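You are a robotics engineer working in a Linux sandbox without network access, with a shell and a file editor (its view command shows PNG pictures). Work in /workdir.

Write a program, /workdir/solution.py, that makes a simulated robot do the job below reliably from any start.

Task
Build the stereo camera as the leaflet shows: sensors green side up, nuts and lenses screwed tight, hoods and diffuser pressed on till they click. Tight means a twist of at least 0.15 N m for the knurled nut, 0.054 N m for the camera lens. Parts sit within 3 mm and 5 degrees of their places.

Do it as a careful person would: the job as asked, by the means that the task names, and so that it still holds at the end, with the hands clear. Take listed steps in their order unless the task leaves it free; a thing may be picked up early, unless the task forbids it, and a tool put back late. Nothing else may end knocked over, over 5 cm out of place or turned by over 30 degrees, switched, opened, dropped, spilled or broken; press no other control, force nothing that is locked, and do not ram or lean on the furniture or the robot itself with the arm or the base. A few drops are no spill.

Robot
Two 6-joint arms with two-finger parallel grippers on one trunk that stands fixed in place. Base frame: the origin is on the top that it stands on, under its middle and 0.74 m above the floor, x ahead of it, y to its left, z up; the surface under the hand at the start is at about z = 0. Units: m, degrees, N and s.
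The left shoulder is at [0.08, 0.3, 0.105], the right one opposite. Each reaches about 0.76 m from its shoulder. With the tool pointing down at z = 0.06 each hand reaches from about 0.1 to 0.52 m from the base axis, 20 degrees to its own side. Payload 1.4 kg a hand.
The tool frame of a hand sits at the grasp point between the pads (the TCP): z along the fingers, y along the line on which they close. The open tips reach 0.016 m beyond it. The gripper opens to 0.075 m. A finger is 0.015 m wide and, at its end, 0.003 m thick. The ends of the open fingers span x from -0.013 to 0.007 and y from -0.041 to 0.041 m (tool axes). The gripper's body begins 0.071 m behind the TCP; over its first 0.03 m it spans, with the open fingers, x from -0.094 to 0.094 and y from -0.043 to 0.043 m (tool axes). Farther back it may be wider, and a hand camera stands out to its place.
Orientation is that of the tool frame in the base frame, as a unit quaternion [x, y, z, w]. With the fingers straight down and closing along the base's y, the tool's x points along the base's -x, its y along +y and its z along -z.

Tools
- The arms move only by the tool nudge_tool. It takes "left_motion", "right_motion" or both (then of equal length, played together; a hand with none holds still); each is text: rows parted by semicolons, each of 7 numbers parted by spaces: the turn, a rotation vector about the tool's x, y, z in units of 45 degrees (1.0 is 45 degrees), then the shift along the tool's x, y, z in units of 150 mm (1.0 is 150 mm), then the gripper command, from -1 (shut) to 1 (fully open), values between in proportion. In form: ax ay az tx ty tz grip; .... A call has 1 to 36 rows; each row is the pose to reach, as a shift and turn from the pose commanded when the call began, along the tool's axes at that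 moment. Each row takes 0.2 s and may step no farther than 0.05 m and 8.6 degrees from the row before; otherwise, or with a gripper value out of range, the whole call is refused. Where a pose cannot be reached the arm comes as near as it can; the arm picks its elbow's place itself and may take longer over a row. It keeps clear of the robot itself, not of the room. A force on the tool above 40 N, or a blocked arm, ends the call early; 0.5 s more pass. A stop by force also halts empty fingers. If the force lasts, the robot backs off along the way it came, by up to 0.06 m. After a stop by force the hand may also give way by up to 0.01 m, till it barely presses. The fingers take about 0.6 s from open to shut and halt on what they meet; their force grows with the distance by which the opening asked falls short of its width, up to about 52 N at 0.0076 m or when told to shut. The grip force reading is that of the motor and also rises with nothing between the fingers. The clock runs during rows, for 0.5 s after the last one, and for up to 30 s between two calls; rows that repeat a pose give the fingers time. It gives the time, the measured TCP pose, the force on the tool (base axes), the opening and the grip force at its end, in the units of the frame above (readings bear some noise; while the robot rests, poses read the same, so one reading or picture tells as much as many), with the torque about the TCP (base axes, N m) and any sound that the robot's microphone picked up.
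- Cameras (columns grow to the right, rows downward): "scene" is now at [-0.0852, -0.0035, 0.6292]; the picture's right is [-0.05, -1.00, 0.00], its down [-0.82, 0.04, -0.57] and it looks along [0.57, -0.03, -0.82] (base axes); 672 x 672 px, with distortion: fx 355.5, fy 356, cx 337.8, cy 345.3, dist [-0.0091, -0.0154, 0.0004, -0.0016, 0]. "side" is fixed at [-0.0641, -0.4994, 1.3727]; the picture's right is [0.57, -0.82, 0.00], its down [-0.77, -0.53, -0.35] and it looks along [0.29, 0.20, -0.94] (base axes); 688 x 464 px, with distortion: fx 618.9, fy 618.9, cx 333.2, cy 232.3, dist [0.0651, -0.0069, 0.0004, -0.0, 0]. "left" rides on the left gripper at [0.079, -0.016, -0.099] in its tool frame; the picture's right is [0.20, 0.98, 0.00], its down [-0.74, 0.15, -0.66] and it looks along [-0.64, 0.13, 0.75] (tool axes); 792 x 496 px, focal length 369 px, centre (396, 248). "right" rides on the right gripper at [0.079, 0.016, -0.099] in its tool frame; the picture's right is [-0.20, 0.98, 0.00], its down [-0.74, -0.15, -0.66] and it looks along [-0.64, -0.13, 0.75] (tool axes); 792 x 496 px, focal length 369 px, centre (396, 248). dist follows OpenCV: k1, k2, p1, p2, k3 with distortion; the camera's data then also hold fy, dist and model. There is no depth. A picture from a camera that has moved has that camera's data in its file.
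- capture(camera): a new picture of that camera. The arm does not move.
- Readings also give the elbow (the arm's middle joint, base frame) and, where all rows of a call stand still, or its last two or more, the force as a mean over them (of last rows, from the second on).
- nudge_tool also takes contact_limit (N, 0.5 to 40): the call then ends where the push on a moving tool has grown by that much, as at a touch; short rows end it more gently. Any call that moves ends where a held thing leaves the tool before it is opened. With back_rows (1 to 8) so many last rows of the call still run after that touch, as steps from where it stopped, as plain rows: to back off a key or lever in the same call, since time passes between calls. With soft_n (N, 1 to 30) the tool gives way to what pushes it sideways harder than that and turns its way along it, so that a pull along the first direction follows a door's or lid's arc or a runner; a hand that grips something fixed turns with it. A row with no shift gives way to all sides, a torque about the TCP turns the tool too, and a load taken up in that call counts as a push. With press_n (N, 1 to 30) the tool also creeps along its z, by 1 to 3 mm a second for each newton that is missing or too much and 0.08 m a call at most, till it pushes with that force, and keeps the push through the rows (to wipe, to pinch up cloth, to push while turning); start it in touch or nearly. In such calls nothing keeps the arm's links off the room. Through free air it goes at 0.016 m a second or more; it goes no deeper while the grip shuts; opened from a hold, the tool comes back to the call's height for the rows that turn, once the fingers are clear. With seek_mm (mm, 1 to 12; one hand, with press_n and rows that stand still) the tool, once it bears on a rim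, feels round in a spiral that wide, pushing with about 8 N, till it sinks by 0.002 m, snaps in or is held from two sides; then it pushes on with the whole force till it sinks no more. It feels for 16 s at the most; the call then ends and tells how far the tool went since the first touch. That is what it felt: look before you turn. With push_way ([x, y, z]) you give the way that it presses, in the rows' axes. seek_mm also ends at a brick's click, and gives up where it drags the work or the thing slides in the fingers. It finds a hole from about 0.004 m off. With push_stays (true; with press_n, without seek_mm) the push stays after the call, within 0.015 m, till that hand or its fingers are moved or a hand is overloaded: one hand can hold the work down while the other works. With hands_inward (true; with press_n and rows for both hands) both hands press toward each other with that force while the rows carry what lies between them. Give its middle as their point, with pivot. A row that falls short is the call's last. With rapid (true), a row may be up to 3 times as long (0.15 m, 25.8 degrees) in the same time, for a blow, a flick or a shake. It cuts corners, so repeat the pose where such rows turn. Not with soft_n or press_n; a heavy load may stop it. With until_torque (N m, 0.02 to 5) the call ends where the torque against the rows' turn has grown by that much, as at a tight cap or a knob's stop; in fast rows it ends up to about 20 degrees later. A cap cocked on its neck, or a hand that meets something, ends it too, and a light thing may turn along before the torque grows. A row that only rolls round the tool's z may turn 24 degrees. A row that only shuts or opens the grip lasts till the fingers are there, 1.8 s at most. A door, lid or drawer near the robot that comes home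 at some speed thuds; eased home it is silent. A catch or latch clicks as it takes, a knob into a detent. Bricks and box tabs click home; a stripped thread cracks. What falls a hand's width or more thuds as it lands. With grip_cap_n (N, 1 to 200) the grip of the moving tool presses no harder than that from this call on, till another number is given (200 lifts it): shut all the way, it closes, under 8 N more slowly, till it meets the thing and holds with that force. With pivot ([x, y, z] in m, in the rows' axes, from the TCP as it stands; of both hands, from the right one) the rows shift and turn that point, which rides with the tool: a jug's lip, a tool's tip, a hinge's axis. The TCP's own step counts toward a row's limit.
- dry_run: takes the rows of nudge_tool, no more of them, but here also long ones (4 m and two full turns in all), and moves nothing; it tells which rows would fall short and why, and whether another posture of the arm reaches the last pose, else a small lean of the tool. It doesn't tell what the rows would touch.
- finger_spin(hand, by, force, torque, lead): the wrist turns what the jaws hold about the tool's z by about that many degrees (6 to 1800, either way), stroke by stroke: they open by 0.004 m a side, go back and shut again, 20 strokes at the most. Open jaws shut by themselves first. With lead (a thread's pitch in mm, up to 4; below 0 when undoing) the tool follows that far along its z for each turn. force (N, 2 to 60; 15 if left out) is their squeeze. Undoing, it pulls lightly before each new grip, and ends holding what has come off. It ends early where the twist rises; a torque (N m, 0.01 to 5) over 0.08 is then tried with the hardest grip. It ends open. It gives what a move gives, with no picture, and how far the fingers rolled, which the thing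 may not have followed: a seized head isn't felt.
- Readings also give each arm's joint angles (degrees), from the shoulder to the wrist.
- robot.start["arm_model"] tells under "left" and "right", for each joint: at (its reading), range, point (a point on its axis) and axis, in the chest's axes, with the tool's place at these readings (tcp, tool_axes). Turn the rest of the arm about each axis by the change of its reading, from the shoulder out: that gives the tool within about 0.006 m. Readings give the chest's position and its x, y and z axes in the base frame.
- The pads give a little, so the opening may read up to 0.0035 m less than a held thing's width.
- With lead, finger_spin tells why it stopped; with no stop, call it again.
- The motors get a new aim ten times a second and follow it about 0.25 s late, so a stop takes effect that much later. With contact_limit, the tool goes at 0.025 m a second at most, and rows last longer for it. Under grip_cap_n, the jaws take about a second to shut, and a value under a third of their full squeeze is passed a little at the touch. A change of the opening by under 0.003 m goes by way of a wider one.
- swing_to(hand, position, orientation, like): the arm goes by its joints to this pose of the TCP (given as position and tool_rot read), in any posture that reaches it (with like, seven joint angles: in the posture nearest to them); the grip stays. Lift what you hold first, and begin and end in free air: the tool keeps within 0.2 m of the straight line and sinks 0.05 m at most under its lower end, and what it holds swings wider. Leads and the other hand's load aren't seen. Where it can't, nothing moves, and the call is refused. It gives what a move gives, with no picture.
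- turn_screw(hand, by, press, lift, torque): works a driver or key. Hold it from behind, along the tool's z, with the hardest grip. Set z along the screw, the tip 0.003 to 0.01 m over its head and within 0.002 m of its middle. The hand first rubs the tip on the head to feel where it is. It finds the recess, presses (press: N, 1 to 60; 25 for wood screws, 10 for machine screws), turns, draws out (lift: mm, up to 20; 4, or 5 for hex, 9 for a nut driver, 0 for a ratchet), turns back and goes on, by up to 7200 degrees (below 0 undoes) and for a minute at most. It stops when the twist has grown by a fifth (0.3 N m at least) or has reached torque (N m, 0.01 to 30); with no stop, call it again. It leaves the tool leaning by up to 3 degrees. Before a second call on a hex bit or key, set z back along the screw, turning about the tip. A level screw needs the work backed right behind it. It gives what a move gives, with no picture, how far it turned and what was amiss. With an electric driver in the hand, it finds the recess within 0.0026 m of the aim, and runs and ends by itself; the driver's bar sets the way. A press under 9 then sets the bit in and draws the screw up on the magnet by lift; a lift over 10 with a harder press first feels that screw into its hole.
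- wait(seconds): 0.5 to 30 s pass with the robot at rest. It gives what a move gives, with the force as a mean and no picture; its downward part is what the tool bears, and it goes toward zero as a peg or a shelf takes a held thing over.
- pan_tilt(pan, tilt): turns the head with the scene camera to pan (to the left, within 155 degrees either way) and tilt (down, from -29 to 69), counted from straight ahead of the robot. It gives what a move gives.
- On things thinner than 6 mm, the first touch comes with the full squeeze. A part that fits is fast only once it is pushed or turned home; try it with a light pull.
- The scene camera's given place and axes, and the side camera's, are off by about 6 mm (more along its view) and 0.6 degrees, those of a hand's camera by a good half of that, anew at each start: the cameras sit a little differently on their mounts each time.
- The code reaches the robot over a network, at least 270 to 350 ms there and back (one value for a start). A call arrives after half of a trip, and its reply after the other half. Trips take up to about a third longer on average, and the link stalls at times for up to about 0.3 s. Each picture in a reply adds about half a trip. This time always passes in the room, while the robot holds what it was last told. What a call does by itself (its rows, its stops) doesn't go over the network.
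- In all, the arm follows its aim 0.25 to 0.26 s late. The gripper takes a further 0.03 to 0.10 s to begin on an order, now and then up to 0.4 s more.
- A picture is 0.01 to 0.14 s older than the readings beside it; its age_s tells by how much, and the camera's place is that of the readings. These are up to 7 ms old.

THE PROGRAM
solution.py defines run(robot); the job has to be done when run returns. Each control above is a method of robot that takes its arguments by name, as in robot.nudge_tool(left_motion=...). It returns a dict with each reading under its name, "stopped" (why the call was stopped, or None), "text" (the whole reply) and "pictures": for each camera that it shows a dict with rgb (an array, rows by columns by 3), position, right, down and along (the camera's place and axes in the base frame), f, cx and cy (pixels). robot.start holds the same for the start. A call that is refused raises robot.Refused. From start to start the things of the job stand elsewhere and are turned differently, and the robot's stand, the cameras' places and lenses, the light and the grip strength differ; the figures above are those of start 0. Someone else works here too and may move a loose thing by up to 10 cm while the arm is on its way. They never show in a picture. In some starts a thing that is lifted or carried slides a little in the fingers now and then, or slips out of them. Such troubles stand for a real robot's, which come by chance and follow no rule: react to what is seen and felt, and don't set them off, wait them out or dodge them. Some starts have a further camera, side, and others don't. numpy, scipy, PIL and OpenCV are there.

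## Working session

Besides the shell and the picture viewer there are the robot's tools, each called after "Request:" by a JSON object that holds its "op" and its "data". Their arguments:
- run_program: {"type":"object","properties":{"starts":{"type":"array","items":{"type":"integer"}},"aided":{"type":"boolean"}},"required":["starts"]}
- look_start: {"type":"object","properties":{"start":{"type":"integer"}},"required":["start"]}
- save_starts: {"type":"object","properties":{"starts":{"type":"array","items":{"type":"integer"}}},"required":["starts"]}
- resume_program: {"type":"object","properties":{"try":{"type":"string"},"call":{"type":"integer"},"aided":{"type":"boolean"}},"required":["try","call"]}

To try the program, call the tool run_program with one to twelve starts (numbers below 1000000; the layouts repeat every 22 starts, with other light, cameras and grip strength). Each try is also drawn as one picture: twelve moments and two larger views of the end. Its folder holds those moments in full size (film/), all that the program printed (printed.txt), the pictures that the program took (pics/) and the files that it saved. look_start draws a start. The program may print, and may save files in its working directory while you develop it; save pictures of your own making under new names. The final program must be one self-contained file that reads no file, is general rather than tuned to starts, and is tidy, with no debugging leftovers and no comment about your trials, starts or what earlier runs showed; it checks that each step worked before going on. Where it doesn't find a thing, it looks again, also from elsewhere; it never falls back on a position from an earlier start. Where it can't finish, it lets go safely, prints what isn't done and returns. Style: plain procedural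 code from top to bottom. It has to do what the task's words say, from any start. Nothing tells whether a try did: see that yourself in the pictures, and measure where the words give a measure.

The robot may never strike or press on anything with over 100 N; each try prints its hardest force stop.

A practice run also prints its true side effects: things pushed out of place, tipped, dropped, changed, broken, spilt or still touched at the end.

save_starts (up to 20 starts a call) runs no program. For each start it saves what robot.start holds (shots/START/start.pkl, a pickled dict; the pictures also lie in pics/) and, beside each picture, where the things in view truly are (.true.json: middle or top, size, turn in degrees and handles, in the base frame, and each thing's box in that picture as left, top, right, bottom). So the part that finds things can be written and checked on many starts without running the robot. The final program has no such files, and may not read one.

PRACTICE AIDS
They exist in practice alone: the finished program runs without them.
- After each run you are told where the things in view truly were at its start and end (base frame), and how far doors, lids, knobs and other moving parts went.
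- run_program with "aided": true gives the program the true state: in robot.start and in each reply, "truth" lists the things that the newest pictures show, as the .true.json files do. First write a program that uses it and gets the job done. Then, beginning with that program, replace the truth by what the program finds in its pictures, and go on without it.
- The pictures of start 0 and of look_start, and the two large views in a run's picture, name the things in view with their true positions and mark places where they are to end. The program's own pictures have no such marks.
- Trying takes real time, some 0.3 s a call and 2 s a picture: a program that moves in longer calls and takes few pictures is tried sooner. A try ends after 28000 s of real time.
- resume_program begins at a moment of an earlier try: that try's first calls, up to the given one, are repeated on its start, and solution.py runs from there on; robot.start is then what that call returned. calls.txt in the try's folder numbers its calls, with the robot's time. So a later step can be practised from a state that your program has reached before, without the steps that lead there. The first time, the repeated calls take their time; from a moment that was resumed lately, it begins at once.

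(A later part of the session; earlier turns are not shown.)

```bash
cd /workdir && cat dev/wrap.py && cat dev/stub.py && cat runs/046_start31/out.txt | tail -60
```

```text
"""logging wrapper round core (development only)"""
import os
os.environ['OMP_NUM_THREADS']=os.environ['OPENBLAS_NUM_THREADS']='1'
from dv import *
import re,resource,core,gzip,traceback,glob,json
cv2.setNumThreads(1)
G=Record(setbacks=0,most=8,R=None,w=None,depth=0,stop=None)
def P(*a): print(f'[{G.R.n} {G.R.t:.0f}s]'+' '*G.depth,*a)
def f1(x): return '('+' '.join(f'{v:.1f}' for v in np.ravel(x))+')'
def hook(name,before=None,after=None):
    f=getattr(core,name)
    def g(*a,**k):
        if before: before(*a,**k)
        r=f(*a,**k)
        if after: after(r,*a,**k)
        return r
    setattr(core,name,g)
def ck(w,tag):
    r=w.robot; w.robot=None
    with gzip.open(f'w{G.R.n}.pkl.gz','wb',1) as f: pickle.dump(w,f)
    w.robot=r
def restore(path,robot):
    w=pickle.load(gzip.open(path,'rb')); w.robot=robot; by={s.kind.name:s for s in core.STEPS}; w.to_do=[(by[s.kind.name],p) for s,p in w.to_do]
    vars(w).setdefault("missed",[]); vars(w).setdefault("clicked",False)
    for a in w.arms.values(): vars(a).setdefault('aim_is_exact',False)
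    for a in [w.head,*w.arms.values()]: vars(a).setdefault('tone',None)
    for a in w.arms.values():
        if a.load: vars(a.load).setdefault('upside_down',False)
    for t in w.things:
        if t.kind.name!='back plate': t.kind=core.KINDS[t.kind.name]
    return w
def things(w):
    out=[]
    for t in w.things:
        d=[(length((T-t.spot.pose)[:2,3]),k.name) for k,T in G.true]; e,nm=min(d) if d else (0,'')
        out.append(f"{t.kind.name.split()[-1][:4]}{t.trust*100:.0f}"+(f':{e:.0f}' if nm==t.kind.name and e<40 else f'@{t.spot.pose[0,3]:.0f},{t.spot.pose[1,3]:.0f}'))
    return ' '.join(out)
def tr(w,name):
    if not G.R.truth: return ''
    return ' '.join(f"T{f1(np.array(t['centre'])*1000)}y{t['yaw']:.0f}t{t['tilt']}" for t in tlist(G.R.truth) if NAMES.get(t['name'])==name)
def install():
    def b_build(w,step,place):
        G.w=w; G.collect=False; w.true=G.true
        if G.flip and step.kind.name=='hood':
            G.flip=False; t=core.known(w,step.kind)[0]; t.spot=Record(pose=t.spot.pose@twist((0,0,36,np.pi,0,0))); P('FLIP')
        ck(w,'')
        if G.stop and G.stop(w): raise SystemExit
        P('=====',step.kind.name,place,f'cpu{time.process_time():.0f}',time.strftime('%H:%M'))
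    hook('build_in',b_build)
    hook('look_round',None,lambda r,w,*a: P('round',things(w)))
    hook('survey',None,lambda r,w: P('surveyed',len(w.things),'of',len(G.true),things(w)))
    hook('map_room',None,lambda r,w,v: P('room wall',f'{np.arctan2(-w.solids[1][0,1],-w.solids[1][0,0])/DEG:.0f} {w.solids[1][0,3]:.0f}','leaflet',f1(w.leaflet[:2,3]),f'{yaw_of(w.leaflet)/DEG:.0f}'))
    hook('calibrate_arm',None,lambda r,w,a: P('calibrated',a.hand,f1(a.error[:10]/DEG),f1(a.error[10:13]),'mount',f1((a.mount-a.given_mount)[:3,3]),'misfit',f1(np.percentile(core.calibrate(w),[50,90,100]))))
    hook('observe',None,lambda r,w,v,**k: v.shot.owner.hand and P(' observe',v.shot.owner.hand,r,sum(t.shot is v.shot for t in w.things),'of',len(w.things)))
    hook('plan_pick',None,lambda p,w,s,pl: P(' plan',p.arm.hand,f'pitch {pitch_of(p.poses[0]):.0f} q6 {core.joints_at(p.arm,p.poses[0])[5]/DEG:.0f} w{p.load.width} cost {p.cost:.1f}',p.direct,f1(p.poses[0][:3,3]),f'trust {p.thing.trust:.2f}'))
    hook('take_up',None,lambda r,w,a,l,*p: P(' picked',f'open {a.opening:.1f} su {a.load.support:.2f}',f1(v6(inverse(l.pose)@a.load.pose))))
    def b_load(a,v): G.lp=a.load.pose
    def a_load(r,a,v):
        d=v6(inverse(G.lp)@a.load.pose)
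        if abs(d).max()>.9 or G.fit[1]<.7: P('  load',f1(d),f'su {G.fit[1]:.2f}')
    hook('find_load',b_load,a_load)
    def a_fit(r,v,shape,T,sigma,others=(),**k):
        G.fit=r; G.sus=G.sus+[r[1]]; caller=sys._getframe(2).f_code.co_name
        if v.shot.owner.hand and r[1]>.4:
            pickle.dump(dict(n=G.lastcap,caller=caller,shape=shape,T0=T,T=r[0],su=r[1],others=list(others),pose=v.pose,tool=v.tool,opening=v.opening,built=17-len(G.w.to_do) if G.w else 0),G.fits); G.fits.flush()
    hook('fit_shape',None,a_fit); G.sus=[]
    def b_work(w,v,o=()): G.sus=[]; k=core.known(w,w.work_kind); G.g=k[0].spot.pose if k else None
    def a_work(r,w,v,o=()):
        G.work=r; G.view=v
        if not G.quiet or max(G.sus)<.65: P('  work',f1(v6(inverse(G.g)@r)),f'su {max(G.sus):.2f}')
        G.sus=[]
    hook('find_work',b_work,a_work)
    G.quiet=False
    def state(a,seat): return f1(v6(inverse(seat)@core.tool_pose(a)@a.load.pose))+' F'+f1(G.R.last.get(a.hand+'_ft_force',[0]))
    def a_line(r,w,a,s,p): G.seat=r[0]; G.lift=s.rim; P('  lined',state(a,r[0]),f'sag {r[1]:.1f}')
    hook('line_up',None,a_line)
    hook('lower',None,lambda r,w,a,seat,h,st: h<G.lift and P(f'  lower {h:.1f}',state(a,G.seat),'aim',f1((inverse(G.seat)@seat)[:2,3])))
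    hook('set_down',lambda *a: P(' set down'))
    hook('look_for',lambda w,k: P(' search',k.name))
    def b_seen(*a): G.quiet=True
    def a_seen(r,w,a,s,p,h): G.quiet=False; P(f'  seen z {r[1]:.2f} su {max(G.sus):.2f}')
    hook('seen_in_seat',b_seen,a_seen)
    hook('plan_strokes',lambda w,*a: ck(w,''),lambda p,*a: P(' strokes',p.arm.hand,f'pitch {pitch_of(inverse(p.load.pose)):.0f} span {p.span/DEG:.0f}'))
    hook('stroke',None,lambda r,w,a,*x: P('   stroke',f'{r[0]/DEG:.0f}',r[1],'M',a.torque,f'open {a.opening:.1f}'))
    def b_held(*a): G.quiet=True
    def a_held(r,w,v,s,p,T):
        G.quiet=False; off=(inverse(G.work@pose(p,0,s.home+s.stop))@T)[:3,3]; ray=G.work[:3,:3].T@(T-G.view.pose)[:3,3]; ray/=length(ray)
        P('  held',r,f1(off),f'along {off@ray:.1f} across {length(np.cross(off,ray)):.1f}')
    hook('in_seat',b_held,a_held)
    hook('take_aim',None,lambda r,w,a,T: sys._getframe(2).f_code.co_name=='slide_home' and P('  felt',state(a,G.seat)))
    def show(T): return f1(T[:3,3])+f' tilt {np.arccos(np.clip(T[2,2],-1,1))/DEG:.0f}'
    hook('find_stray',None,lambda r,w,v,k,p: P('  stray',k.name,r and show(r.spot.pose)+f' {r.trust:.2f}',tr(w,k.name)))
    def a_shown(r,*a): G.shown=r
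    hook('edges_shown',None,a_shown)
    hook('holds_up',None,lambda r,w,v,t: P('  holds',r,f'{G.shown:.2f}',show(t.spot.pose)))
    hook('give_up',lambda w,t: t.trust>.6 and P('  gone',t.kind.name,show(t.spot.pose),f'{t.trust:.2f}'))
    def b_mark(w,*a): G.setbacks=0
    hook('mark_built',b_mark)
    if G.drops is not None:
        screw=core.screw_in
        core.screw_in=lambda w,s,p: s.kind.name=='nut' or screw(w,s,p)
    hook('recover',lambda w,n: ck(w,''))
    def props(w): return [(t.kind.name,f1(t.spot.pose[:3,3]),f'{yaw_of(t.spot.pose)/DEG:.0f} {t.trust:.2f}') for t in core.props_of(w)]
    hook('look_under',None,lambda r,w,a,y: P(' under',a.hand,len(r),f1(a.reading[:3,3]),props(w),tr(w,'projector')))
    def a_pull(p,w,t):
        g=inverse(t.spot.pose)@p.poses[0]; P(' pull',p.arm.hand,f'cost {p.cost:.1f}','pad',f1(apply(g,(0,0,10))),'z',g[:3,2],'y',g[:3,1],'shift',f1(p.shift))
    hook('plan_pull',None,a_pull)
    hook('set_opening',None,lambda r,w,a,o,**k: sys._getframe(2).f_code.co_name=='draw_out' and (P('  opening',f'{a.opening:.1f}',f1(apply(core.tool_pose(a),(0,0,10))),f1(G.R.last[a.hand+'_ft_force'])),G.R.capture(camera='scene'),G.R.capture(camera=a.hand),P('   ',tr(w,'projector'))))
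    hook('draw_out',None,lambda r,w,t: P(' drawn',f1(w.leaflet[:3,3]),[(f1(t.spot.pose[:3,3]),f'{t.trust:.2f}') for t in core.known(w,t.kind)],tr(w,'projector')))
    hook('free_leaflet',lambda w: ck(w,''))
    init=core.Setback.__init__
    def new(s,*a):
        G.setbacks+=.25 if isinstance(s,core.NoWay) else 1
        if G.setbacks>G.most: P('too many setbacks'); raise SystemExit
        init(s,*a); G.quiet=False; P('SETBACK',*a,[f.name for f in traceback.extract_stack()[:-1] if f.name!='g'][-5:])
    core.Setback.__init__=new
def pitch_of(T): return np.arccos(min(1,-T[2,2]))/DEG*(1 if T[2,0]<=1e-6 else -1)
def moved(r):
    if G.w is None or not G.w.to_do: return
    for t in tlist(r['truth']):
        c=np.array(t['centre'])*1000; seen=G.places.setdefault(t['name'],[]); d=[length(c-p) for p in seen]
        if d and min(d)<5: continue
        if NAMES.get(t['name'])==G.w.to_do[0][0].kind.name and min(length(c-a.reading[:3,3]) for a in G.w.arms.values())<45: continue
        if len(seen)>=(1 if t['name'] not in NAMES else sum(len(s.places) for s in STEPS if s.kind.name==NAMES[t['name']]) or 1): P('  MOVED',t['name'],f1(c),'tilt',t.get('tilt'),'from',f1(seen[int(np.argmin(d))]))
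        seen.append(c)
def force_drop(kw):
    w=G.w
    if not G.drops or w is None or not any(a.load for a in w.arms.values()) or 17-len(w.to_do) not in G.drops: return False
    a=[a for a in w.arms.values() if a.load][0]; key=a.hand+'_motion'; stack=[f.name for f in traceback.extract_stack()]; mode,u=G.drops[17-len(w.to_do)]
    if key not in kw or 'line_up' not in stack and 'find_way_in' not in stack: return False
    rows=kw[key].split(';')
    if mode<2 and ('travel' not in stack or 'rise' in stack or 'park' in stack or len(rows)<3): return False
    if mode==2 and 'find_way_in' not in stack: return False
    if mode==0: rows=rows[:max(3,int(len(rows)*(.3+.7*u)))]
    grip=(a.load.width+5)/37.5-1; rows=rows+[rows[-1]]*(mode>0); rows[-1]=' '.join(rows[-1].split()[:6]+[f'{grip:.3f}'])
    if mode==0: rows[-2]=' '.join(rows[-2].split()[:6]+[f'{grip:.3f}'])
    kw[key]=';'.join(rows[-36:]); a.grip=grip; del G.drops[17-len(w.to_do)]; P('DROP mode',mode); return True
class Log(Rec):
    def __getattr__(s,k):
        f=getattr(s.r,k)
        def g(**kw):
            dropped=k=='nudge_tool' and force_drop(kw)
            r=f(**kw); s.n+=1; s.last=r
            if dropped: r=dict(r,stopped='(test) the held thing left the tool')
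            if k=='dry_run':
                if 'fall short' in r['text']: P('   dry',re.sub(r'(, \d+)+','..',r['text'])[:150])
                return r
            s.t=r.get('time',s.t)
            if r.get('truth'):
                s.truth=r['truth']; moved(r)
                if G.collect:
                    for t in tlist(s.truth):
                        if t['name'] in NAMES and not any(length((tpose(t)[1]-T)[:2,3])<5 for k_,T in G.true): G.true.append(tpose(t))
            extra={a:b for a,b in r.items() if a not in s.start and a not in('taken','stops so far') and 'allow a turn' not in a and a not in('truth','pictures') and 'mean force' not in a and not a.startswith('stop')}
            if (r.get('stopped') or extra) and 'seek_mm' not in kw or 'gave up' in str(r.get('stopped')): P('   !!',k,str(r.get('stopped'))[:110],str(extra)[:200])
            if k=='nudge_tool' and 'until_torque' not in kw and kw.get('left_motion',kw.get('right_motion')).count(';')==2 and sys._getframe(3).f_code.co_name in('stroke',):
                h='left' if 'left_motion' in kw else 'right'; P('   twist',r[h+'_wrist_torque'],r[h+'_opening'])
            if 'left_opening' in r: G.op=[r['left_opening'],r['right_opening']]
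            if k=='capture': G.lastcap=s.n; G.caps.write(json.dumps([s.n,kw['camera'],*G.op])+'\n'); G.caps.flush()
            return r
        return g
def main(robot,resume=None,stop=None,body=None,drops=None,flip=False):
    G.flip=flip
    G.drops=drops; G.places={}
    tofile(); R=G.R=Log(robot); G.true=[]; G.collect=not resume; G.op=[robot.start['left_opening'],robot.start['right_opening']]; G.stop=stop; G.caps=open('caps.txt','w'); G.fits=open('fits.pkl','wb'); install()
    try:
        if resume:
            R.n=int(resume.split('/w')[-1].split('.')[0]); w=restore(resume,R); core.note(w,robot.start)
            if body: return body(w)
            core.new_world=lambda r: w; w.surveyed=True
        core.run(R)
    except SystemExit: pass
    except BaseException: traceback.print_exc(file=sys.stdout)
    P('end',f'cpu{time.process_time():.0f}')
import sys
sys.path.insert(0,'/workdir/dev')
import wrap
def run(robot):
    wrap.main(robot)
[6 7s] room wall 90 434 leaflet (682.7 151.9) 106
[20 28s] room wall 90 436 leaflet (679.7 151.7) 106
[37 75s]  observe left True 9 of 18
[40 83s]  observe left True 10 of 18
[43 87s]  observe left True 12 of 18
[46 96s]  observe left True 9 of 19
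[49 102s]  observe left True 9 of 19
[51 110s] calibrated left (-0.5 0.9 -1.9 -0.1 0.3 4.3 0.0 0.3 0.0 -0.5) (0.8 7.1 0.0) mount (2.8 1.0 1.4) misfit (0.3 0.8 2.2)
[56 116s]  observe right True 12 of 19
[59 123s]  observe right True 9 of 19
[62 130s]  observe right True 7 of 19
[65 136s]  observe right True 8 of 19
[68 143s]  observe right True 7 of 19
[70 150s] calibrated right (0.2 0.1 1.2 0.1 -0.8 0.4 0.1 -0.0 0.2 -0.1) (4.2 0.8 4.4) mount (0.8 0.8 0.1) misfit (0.5 1.1 8.6)
[76 159s] room wall 90 444 leaflet (670.6 143.8) 106
[76 159s] surveyed 17 of 16 filt86:0 nut84:3 boar75:1 diff82@616,-198 hood81:3 filt83:1 hood77@765,-85 hold84:3 hold85:2 spac85:1 lens78:3 boar67:1 lens79:3 spac85:1 plat91:2 plat83:2 nut85:1
[79 174s]  observe left True 7 of 17
[79 174s]  under left 0 (358.2 73.1 122.9) [] T(554.0 119.0 23.0)y5t0
[84 186s]  observe right True 5 of 18
[84 186s]  under right 1 (451.4 -90.2 141.3) [('projector', '(555.1 115.5 0.0)', '93 0.45')] T(554.0 119.0 23.0)y5t0
[84 186s]  pull right cost 5.6 pad (-8.0 0.0 19.0) z [ 0.44 -0.23 -0.87] y [ 0.12 -0.94  0.31] shift (12.2 -41.6 -0.0)
[96 219s]   opening 0.0 (556.0 105.7 15.9) (1.1 1.2 0.1)
[98 219s]     T(547.0 136.0 23.0)y-26t0
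[99 221s]   opening 45.6 (556.2 107.1 16.9) (1.3 0.7 0.8)
[101 221s]     T(547.0 136.0 23.0)y-26t0
[111 241s] room wall 90 443 leaflet (657.8 156.4) 102
[111 241s]  drawn (657.8 156.4 48.5) [('(555.2 115.4 0.0)', '0.45')] T(547.0 136.0 23.0)y-26t0
[114 255s]  observe left True 1 of 19
[114 255s]  under left 0 (252.9 205.9 116.5) [('projector', '(555.1 115.4 0.0)', '93 0.45')] T(547.0 136.0 23.0)y-26t0
[120 266s]  observe right True 8 of 19
[120 266s]  under right 1 (404.6 -91.3 141.2) [('projector', '(546.7 135.2 0.0)', '63 0.48')] T(547.0 136.0 23.0)y-26t0
[120 266s] SETBACK the projector is out of reach ['main', 'run', 'free_leaflet', 'draw_out', 'plan_pull']
Setback under the leaflet: the projector is out of reach
[125 280s]  observe left True 8 of 19
[125 280s]  under left 0 (181.0 65.2 159.8) [('projector', '(546.2 135.5 0.0)', '63 0.48')] T(547.0 136.0 23.0)y-26t0
[130 295s]  observe right True 7 of 19
[130 295s]  under right 0 (222.2 -99.9 165.6) [('projector', '(546.3 135.8 0.0)', '63 0.48')] T(547.0 136.0 23.0)y-26t0
[135 310s]  observe left True 5 of 19
[135 310s]  under left 0 (198.7 -166.8 152.1) [('projector', '(546.3 135.9 0.0)', '63 0.48')] T(547.0 136.0 23.0)y-26t0
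[140 322s]  observe right True 7 of 19
[140 322s]  under right 0 (224.2 -234.9 129.9) [('projector', '(546.6 135.9 0.0)', '63 0.48')] T(547.0 136.0 23.0)y-26t0
[140 322s] end cpu80
```

```bash
cd /workdir && cat src/a_base.py src/b_parts.py src/d_motion.py
```

```text
"""Builds the stereo camera from its loose parts with two arms.

Lengths are in mm and angles in radians, except where the robot is spoken to.
Poses are 4 x 4 matrices. A part's frame has its origin in the middle of its
underside, z up and x along its long side.
"""
import itertools
import math
import re
from contextlib import suppress
from types import SimpleNamespace as Record

import cv2
import numpy as np
from scipy.spatial.transform import Rotation

DEG = np.pi / 180
UP = np.array([0.0, 0, 1])


class Setback(Exception):
    """Something did not go as planned, and the step has to be tried again."""


class NoWay(Setback):
    """The arm cannot get where it was meant to go."""


# ---------------------------------------------------------------- poses

def pose(x=0.0, y=0.0, z=0.0, yaw=0.0):
    c, s = np.cos(yaw), np.sin(yaw)
    return np.array([[c, -s, 0, x], [s, c, 0, y], [0, 0, 1, z], [0, 0, 0, 1.0]])


def frame(rotation, position):
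    T = np.eye(4)
    T[:3, :3], T[:3, 3] = rotation, position
    return T


def inverse(T):
    return frame(T[:3, :3].T, -T[:3, :3].T @ T[:3, 3])


def turn(vector):
    return cv2.Rodrigues(np.array(vector, float))[0]


def about(axis, angle):
    """The rotation about the x, y or z axis (0, 1, 2)."""
    R, i, j = np.eye(3), (axis + 1) % 3, (axis + 2) % 3
    R[i, i] = R[j, j] = math.cos(angle)
    R[j, i] = math.sin(angle)
    R[i, j] = -R[j, i]
    return R


def twist(v):
    """The pose for a shift v[:3] and a rotation vector v[3:]."""
    return frame(turn(v[3:]), v[:3])


def untwist(T):
    return np.r_[T[:3, 3], Rotation.from_matrix(T[:3, :3]).as_rotvec()]


def apply(T, points):
    return np.asarray(points, float) @ T[:3, :3].T + T[:3, 3]


def yaw_of(T):
    return np.arctan2(T[1, 0], T[0, 0])


def wrap(angle, period=2 * np.pi):
    return (angle + period / 2) % period - period / 2


def length(v):
    return np.linalg.norm(v, axis=-1)


def apart(A, B):
    """Distance and angle between two poses."""
    cosine = (np.sum(A[:3, :3] * B[:3, :3]) - 1) / 2
    return length(A[:3, 3] - B[:3, 3]), np.arccos(np.clip(cosine, -1, 1))


def raised(T, height):
    return pose(z=height) @ T


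# ---------------------------------------------------------------- the arms

SIDE = {"left": 1, "right": -1}
DOWN = np.diag([-1.0, 1, -1, 1])
UPPER_ARM, FOREARM, WRIST_DROP = 264.0, np.array([245.0, 0, 60]), 74.0
WRIST_TO_TCP = np.array([44.0, 0, 166.3])
JOINT_RANGE = DEG * np.array([[-145, -85, -64, -176, -86, -116], [145, 115, 83, -3, 86, 116]])
TIP = 15.5  # the fingertips, beyond the TCP
ARM_ERROR = np.r_[np.full(6, 2 * DEG), np.full(4, 0.4 * DEG), 5, 5, 4, np.full(3, 0.6 * DEG)]


def arm_base(hand):
    return np.array([60.0, 300.0 * SIDE[hand], 105.0])


def chain(hand, q):
    """The tool's pose, and a point on and the direction of each joint's axis."""
    yawed = about(2, q[0])
    upper, fore, wrist = (yawed @ about(1, a) for a in np.cumsum(q[1:4]))
    rolled = wrist @ about(0, q[4])
    tool = rolled @ about(2, q[5]) @ DOWN[:3, :3]
    points = np.cumsum([arm_base(hand), 20 * yawed[:, 0], UPPER_ARM * upper[:, 2],
                        fore @ FOREARM, -WRIST_DROP * wrist[:, 2], (0, 0, 0)], axis=0)
    axes = np.array([(0, 0, 1), *[yawed[:, 1]] * 3, wrist[:, 0], rolled[:, 2]])
    return frame(tool, points[5] + tool @ WRIST_TO_TCP), points, axes


def joints_for(hand, T):
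    """Joint angles that put the tool at T; where the arm is too short, the elbow's is out of its range."""
    d = T[:3, 3] - T[:3, :3] @ WRIST_TO_TCP - arm_base(hand)
    yaw = np.arctan2(d[1], d[0])
    M = about(2, -yaw) @ T[:3, :3] @ DOWN[:3, :3]
    pitch = np.arctan2(M[0, 2], M[2, 2])
    x = np.hypot(d[0], d[1]) - 20 + WRIST_DROP * np.sin(pitch)
    z = d[2] + WRIST_DROP * np.cos(pitch)
    span = np.hypot(x, z)
    cosine = (UPPER_ARM ** 2 + span ** 2 - FOREARM @ FOREARM) / (2 * UPPER_ARM * span)
    upper = np.arctan2(x, z) - np.arccos(min(cosine, 1))
    fore = np.arctan2(FOREARM[2], FOREARM[0]) - np.arctan2(z - UPPER_ARM * np.cos(upper),
                                                           x - UPPER_ARM * np.sin(upper))
    return np.array([yaw, upper, fore - upper, pitch - fore,
                     -np.arcsin(np.clip(M[1, 2], -1, 1)), np.arctan2(M[1, 0], M[1, 1])])


def slack(q):
    """How far the nearest joint is from the end of its range."""
    return np.minimum(q - JOINT_RANGE[0], JOINT_RANGE[1] - q).min()


def gravity_load(hand, q):
    """Torque of the arm's weight (N m) on the four joints that bear it."""
    T, points, axes = chain(hand, q)
    middles = np.array([*(points[1:4] + points[2:5]) / 2, points[4],
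                        points[4] + T[:3, :3] @ (10, 0, 70)])
    weights = np.triu(np.tile([1.3, 1.0, 0.45, 0.35, 0.7], (4, 1))) * 0.00981
    levers = weights @ middles - weights.sum(1)[:, None] * points[1:5]
    return axes[1:5, 1] * levers[:, 0] - axes[1:5, 0] * levers[:, 1]


def true_chain(arm, q, load):
    """chain() with the arm's errors: joint offsets, sag under load and its base's place."""
    T, points, axes = chain(arm.hand, q + arm.error[:6] + np.r_[0, arm.error[6:10] * load, 0])
    home = pose(*arm_base(arm.hand))
    base = home @ twist(arm.error[10:]) @ inverse(home)
    return base @ T, apply(base, points), axes @ base[:3, :3].T


def error_at(arm, reading):
    """Where the tool truly is, counted from where it is read."""
    q = joints_for(arm.hand, reading)
    return inverse(chain(arm.hand, q)[0]) @ true_chain(arm, q, gravity_load(arm.hand, q))[0]


def true_pose(arm, reading):
    return reading @ error_at(arm, reading)


def reading_for(arm, T):
    """What the tool reads when it truly is at T."""
    reading = T
    for _ in range(3):
        reading = T @ inverse(error_at(arm, reading))
    return reading


def joints_at(arm, T):
    """What the joints read when the tool truly is at T."""
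    return joints_for(arm.hand, reading_for(arm, T))


def tool_down(x, y, z, yaw, pitch=0.0):
    """Fingers down, leaning forward by pitch; at yaw 0 the hand's camera looks along +x."""
    return pose(x, y, z, yaw) @ twist((0, 0, 0, 0, -pitch, 0)) @ DOWN


def beads(a, b, count, radius):
    return np.c_[np.linspace(a, b, count), np.full(count, radius)]


def arm_balls(hand, q):
    """Balls (x, y, z, radius) round an arm's links, from its shoulder to its hand's motor."""
    T, points, axes = chain(hand, q)
    forearm = about(2, q[0]) @ about(1, q[1] + q[2])
    return np.vstack([beads(points[1], points[2], 7, 42), beads(points[2] + 60 * forearm[:, 2], points[3], 7, 44),
                      beads(points[4] + 45 * axes[4], points[4], 2, 38), (*apply(T, (-44, 0, -120)), 35)])


def hand_balls(hand, opening):
    """Balls round a hand, in the tool's frame, that the robot keeps clear of itself."""
    finger = (-72, 8, -71, 31), (2, 21, -67, 15), (5, 11, -25, 11), (-32, 6, -25, 17), (-2, -1, 7, 15)
    return np.array([(86, -18 * SIDE[hand], -117, 19), (84, -22 * SIDE[hand], -97, 9)]
                    + [(x, side * (opening / 2 + y), z, r) for side in (-1, 1) for x, y, z, r in finger])


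def robot_balls(hand, q, on_hand):
    """The balls of an arm that the robot keeps clear of itself, with those given on its hand at their end."""
    T, points, axes = chain(hand, q)
    return np.vstack([arm_balls(hand, q), (*points[4] + 61 * axes[4], 38), (*points[4], 45),
                      np.c_[apply(T, on_hand[:, :3]), on_hand[:, 3]]])


POSTS = np.vstack([beads((60, y, 20), (60, y, 71), 3, 44.5) for y in (-300, 300)])
KEEP_OUT = np.vstack([POSTS, (0, 0, 26, 48), beads((2, 0, 74), (-176, 0, 540), 24, 23),
                      *[beads((60, y - 72, 35), (60, y + 72, 35), 8, 37.5) for y in (-300, 300)]])
TRUNK = np.vstack([POSTS + (0, 0, 0, 3), (0, 0, 10, 56), (0, 0, 45, 45), beads((-10, 0, 75), (-150, 0, 540), 20, 27)])
OPEN_HAND = np.array([(86, 0, -106, 30), (35, 0, -115, 22)]
                     + [(x, side * y, z, r) for side in (-1, 1) for x, y, z, r in
                        ((-70, 38, -70, 38), (-20, 38, -65, 38), (-12, 43, -25, 27), (0, 38, 2, 16))])


# ---------------------------------------------------------------- the parts

# Colours, as ranges of brightness, redness and greenness (logarithms, against the table's).
ANY = None
COLOURS = {
    "table": [(-0.6, 0.35, -0.06, 0.07, -0.03, 0.03)],
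    "steel": [(-0.9, 1.3, 0.17, 0.42, -0.1, 0.0)],
    "mirror": [(-0.9, -0.25, -0.05, 0.3, -0.07, 0.02)],
    "dark": [(-3, -0.8, -0.2, 0.35, -0.14, 0.05), (-0.8, -0.4, 0.12, 0.3, -0.1, 0.0)],
    "hole": [(-3, 0.1, -0.2, 0.6, -0.2, 0.1)],
    "white": [(0.25, 1.3, 0.25, 0.5, -0.07, 0.01)],
    "pale": [(-0.3, 1.3, 0.25, 0.5, -0.07, 0.01)],
    "shade": [(-0.5, 0.7, 0.15, 0.5, -0.07, 0.01)],
    "paper": [(0.1, 0.9, 0.28, 0.45, -0.07, 0.0)],
    "green": [(-1.1, 0.3, -0.25, 0.5, 0.1, 0.7)],
    "teal": [(-1.0, 0.3, -0.85, -0.1, 0.15, 0.55), (0.5, 1.0, 0.0, 0.4, -0.07, 0.2)],
    "blue": [(-1.3, 0.1, -0.8, -0.25, -0.11, 0.02)],
    "glass": [(-1.4, -0.3, -0.6, -0.12, -0.2, -0.07)],
    "brass": [(-1.3, 0.8, 0.45, 1.9, 0.08, 0.45)],
    "gleam": [(-1.3, 0.8, 0.45, 1.9, 0.08, 0.45), (0.3, 1.3, 0.2, 0.9, -0.07, 0.2)],
    "orange": [(-1.0, 0.3, 1.35, 2.4, 0.0, 0.35)],
    "wood": [(-1.2, 0.4, 0.5, 1.3, -0.05, 0.1)],
    "wall": [(-1.1, -0.65, 0.36, 0.52, -0.07, -0.01)],
}


def box(x, y, z0, z1, half_x, half_y, top, side=None):
    return Record(kind="box", x=x, y=y, z0=z0, z1=z1, a=half_x, b=half_y, top=top, side=side or top)


def rod(x, y, z0, z1, radius, top, side=None):
    return Record(kind="rod", x=x, y=y, z0=z0, z1=z1, a=radius, b=radius, top=top, side=side or top)


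def disc(x, z, radius, colour):
    return rod(x, 0, z, z, radius, colour)


def square(z, half, colour):
    return box(0, 0, z, z, half, half, colour)


def kind_of(name, colour, shape, rest=0.0, period=None):
    """rest is the height at which such a part lies ready, period the turn that maps it onto itself."""
    return Record(name=name, colour=colour, shape=shape, rest=rest, period=period,
                  height=max(e.z1 for e in shape), width=2 * max(e.b for e in shape),
                  radius=max(np.hypot(e.a, e.b) if e.kind == "box" else e.a for e in shape))


KINDS = {k.name: k for k in [
    kind_of("back plate", "steel",
            [box(0, 0, 1, 7.4, 125.3, 27.1, "steel"), square(10.2, 17.4, "steel"), square(12.8, 19, "steel"),
             *[rod(x, 0, 8, 28, 1.4, "steel") for x in (-75, -45, 45, 75)],
             *[rod(x, 0, 8, 54, 2.4, "steel") for x in (-108, 108)]], period=np.pi),
    kind_of("sensor board", "green",
            [box(0, 0, 0.4, 7.6, 19.9, 17.9, "green", ANY), box(0, 0, 8, 8, 5.5, 4.5, ANY),
             disc(-15, 7.7, 1.9, ANY), disc(15, 7.7, 1.9, ANY)], period=np.pi),
    kind_of("light filter", "pale",
            [box(0, 0, 0.3, 3.6, 20, 12, "pale", ANY), disc(0, 4, 7.9, "teal"),
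             disc(-15, 3.8, 1.9, ANY), disc(15, 3.8, 1.9, ANY)], rest=14, period=np.pi),
    kind_of("lens holder", "dark",
            [box(0, 0, 0.3, 3.6, 19.9, 6.9, "dark"), disc(-15, 3.7, 2, "dark"), disc(15, 3.7, 2, "dark"),
             rod(0, 0, 0, 23.9, 10.45, "dark"), disc(0, 24, 6.2, "dark")], period=np.pi),
    kind_of("projector", "blue",
            [box(0, 0, 0.7, 25.9, 17, 17, "blue"), rod(0, 0, 25.9, 44.9, 8.9, ANY),
             disc(0, 46, 7.95, ANY), disc(0, 46, 5, ANY)], period=np.pi / 2),
    kind_of("spacer", "brass", [rod(0, 0, 0, 29, 7.9, "gleam", "brass"), disc(0, 29, 2.8, ANY)]),
    kind_of("front plate", "orange",
            [box(0, 0, 0.1, 4.9, 125.8, 27.8, "orange"), disc(0, 5, 9.9, ANY),
             *[e for s in (-1, 1) for e in (disc(108 * s, 5, 3, ANY), rod(60 * s, 0, 5, 9, 17.95, "orange"),
                                            disc(60 * s, 9.1, 15.3, ANY))]], rest=14, period=np.pi),
    kind_of("nut", "steel", [rod(0, 0, 5.1, 15, 12, "steel", "mirror"), disc(0, 15, 2.65, "hole")]),
    kind_of("lens", "dark", [rod(0, 0, 13.8, 32.7, 13.5, "dark"), rod(0, 0, 10.3, 13.8, 13.7, ANY),
                             rod(0, 0, 6, 10.3, 13.4, "dark"), rod(0, 0, 0, 6, 5.8, ANY), disc(0, 33, 10.1, "glass")]),
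    kind_of("hood", "dark", [rod(0, 0, 0.2, 36, 21.45, "dark"), disc(0, 36, 18, ANY)]),
    kind_of("diffuser", "pale", [rod(0, 0, 0, 12.2, 12.1, "white", "shade")]),
]}


def step_of(name, places, home, entry, tip, holds, fix=None, stop=0.0, fit=None, tight=None, squeeze=None, leeway=3.0):
    """A step of the leaflet.

    places: along the back plate; home, entry: the height of the part's underside when it is home and when
    it first meets the work; tip: the fingertips' height on the part; holds: (yaw, width); stop: how far above
    home it stops by itself; fit: how far above home it meets a close rim, if not at the entry; tight: N m as
    read at the wrist; squeeze: N while it is turned; leeway: how far off its middle it may be held.
    """
    return Record(kind=KINDS[name], places=places, home=home, lift=entry - home, rim=fit or entry - home, tip=tip,
                  holds=holds, fix=fix, stop=stop, tight=tight, squeeze=squeeze, leeway=leeway)


STEPS = [
    step_of("sensor board", (-60, 60), 8, 28, 1.5, [(0, 36), (90, 40)], leeway=9),
    step_of("light filter", (-60, 60), 16, 28, 0.8, [(0, 24), (90, 40)], leeway=7),
    step_of("lens holder", (-60, 60), 20, 28, 10, [(0, 21), (45, 21), (90, 21), (135, 21)]),
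    step_of("projector", (0,), 8, 12, 12, [(0, 34)], leeway=8),
    step_of("spacer", (-108, 108), 8, 54, 12, [(0, 16)]),
    step_of("front plate", (0,), 37, 54, -3, [(0, 55.6)], leeway=12),
    step_of("nut", (-108, 108), 42, 54, 6, [(0, 24)], "screw", stop=5.6, tight=0.26, squeeze=40),
    step_of("lens", (-60, 60), 37.7, 44, 17, [(0, 28)], "screw", stop=3.2, tight=0.15, squeeze=25),
    step_of("hood", (-60, 60), 42, 71, 14, [(0, 42.8)], "click", stop=2, fit=4),
    step_of("diffuser", (0,), 46, 54, 3, [(0, 24.2)], "click", stop=2),
]
ARM_FEET = [box(60, y, 0, 8, 37, 101, ANY) for y in (-300, 300)]


def shifted(shape, x, z):
    return [Record(**{**vars(e), "x": e.x + x, "z0": e.z0 + z, "z1": e.z1 + z}) for e in shape]


# ---------------------------------------------------------------- moving

def note(world, reply):
    """Keeps the readings of a reply."""
    for hand, arm in world.arms.items():
        arm.reading = frame(Rotation.from_quat(reply[hand + "_tool_rot"]).as_matrix(),
                            1000 * np.array(reply[hand + "_position"]))
        arm.joints = list(reply[hand + "_joint angles"])
        arm.opening = 1000 * reply[hand + "_opening"]
        arm.torque = np.array(reply[hand + "_wrist_torque"])
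    if "snap" in str(reply.get("heard")):
        world.clicked = any(step.fix == "click" for step, _ in world.to_do[:1])
    return reply


def tool_pose(arm):
    return true_pose(arm, arm.reading)


def straight(A, B, step=40.0, angle=7.5 * DEG):
    """Poses on the straight way from A to B, without A."""
    distance, turned = apart(A, B)
    count = max(1, int(np.ceil(max(distance / step, turned / angle))))
    rotation = untwist(inverse(A) @ B)[3:]
    return [frame(A[:3, :3] @ turn(rotation * t), A[:3, 3] + t * (B[:3, 3] - A[:3, 3]))
            for t in np.arange(1, count + 1) / count]


def motion(arm, commands):
    """The robot's rows for commanded poses."""
    rows, last = [], np.zeros(3)
    for T in commands:
        shift, rotation = np.split(untwist(inverse(arm.command) @ T), 2)
        last = rotation if length(rotation - last) < np.pi else rotation * (1 - 2 * np.pi / length(rotation))
        rows.append(" ".join(f"{v:.6f}" for v in (*last / (45 * DEG), *shift / 150, arm.grip)))
    return {arm.hand + "_motion": "; ".join(rows)}


def admits(world, arm, commands):
    """How many of these poses the robot says that it can pass without meeting itself."""
    some = np.unique(np.linspace(len(commands) - 1, 0, 36).round().astype(int))
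    text = world.robot.dry_run(**motion(arm, [commands[k] for k in some]))["text"]
    meeting = re.search(r"row (\d+): the arm would meet", text)
    return some[int(meeting[1]) - 1] if meeting else len(commands)


def play(world, arm, commands, opening=None, step=40.0, **options):
    """Moves the tool through commanded poses, by at most step a row. False if it was stopped."""
    if opening is not None:
        arm.grip = np.clip(opening / 37.5 - 1, -1, 1)
    angle = (22 if options.get("rapid") else 8) * DEG
    poses = [T for A, B in zip([arm.command, *commands], commands) for T in straight(A, B, step, angle)]
    for first in range(0, len(poses), 36):
        reply = note(world, world.robot.nudge_tool(**motion(arm, poses[first:first + 36]), **options))
        arm.command, fell_short = poses[first:first + 36][-1], any("out of reach" in key for key in reply)
        if reply["stopped"]:
            for either in world.arms.values():
                either.command, either.aim_is_exact = either.reading, False
        elif fell_short:
            take_aim(world, arm, arm.reading)
        if arm.load and (arm.opening < arm.load.width - 6 or "left the tool" in str(reply["stopped"])):
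            world.lost, arm.load = Record(kind=arm.load.kind, pose=tool_pose(arm) @ arm.load.pose), None
            play(world, arm, [arm.command] * 3)
            raise Setback("the part left the fingers")
        if reply["stopped"] or fell_short:
            return False
    return True


def play_through(world, arm, commands, **options):
    if not play(world, arm, commands, **options):
        raise Setback("the arm was stopped on its way")


def follow(world, arm, poses, **options):
    """Moves the tool through true poses."""
    play_through(world, arm, [reading_for(arm, T) for T in poses], **options)


def settle(world, arm, goal, within=0.6, tries=3):
    """Shakes off the joints' friction till the fingertips stand over where they do at the goal."""
    command, wanted = arm.command, reading_for(arm, goal)
    for attempt in range(tries):
        if length((apply(arm.reading, (0, 0, TIP)) - apply(wanted, (0, 0, TIP)))[:2]) < within:
            break
        lack = untwist(inverse(arm.reading) @ wanted) * (1 + 0.4 * attempt)
        beyond = [command @ twist(share * lack) for share in (1, 0.7, 0.4)]
        beyond = [T for T in beyond if slack(joints_for(arm.hand, T)) > -DEG]
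        play_through(world, arm, beyond[:1] * 2 + [command])


def set_opening(world, arm, opening, **options):
    play(world, arm, [arm.command], opening, **options)


def take_aim(world, arm, T):
    """Makes T, which lies close by, the commanded pose. After a stop, readings tell that pose only roughly."""
    arm.command, arm.aim_is_exact = T, True
    note(world, world.robot.swing_to(hand=arm.hand, position=list(T[:3, 3] / 1000), like=arm.joints,
                                     orientation=list(Rotation.from_matrix(T[:3, :3]).as_quat())))


def leaned(hand, T, angle):
    """T leaned forward about the TCP, away from the arm's base."""
    out = (T[:3, 3] - T[:3, :3] @ WRIST_TO_TCP - arm_base(hand))[:2]
    return frame(turn(angle * np.r_[out[1], -out[0], 0] / length(out)) @ T[:3, :3], T[:3, 3])


def within_reach(arm, T):
    """T, leaned forward as little as lets the arm get there; None if that does not help."""
    for angle in np.arange(0, 36, 3) * DEG:
        if slack(joints_at(arm, leaned(arm.hand, T, angle))) > 0:
            return leaned(arm.hand, T, angle)
    return None
```

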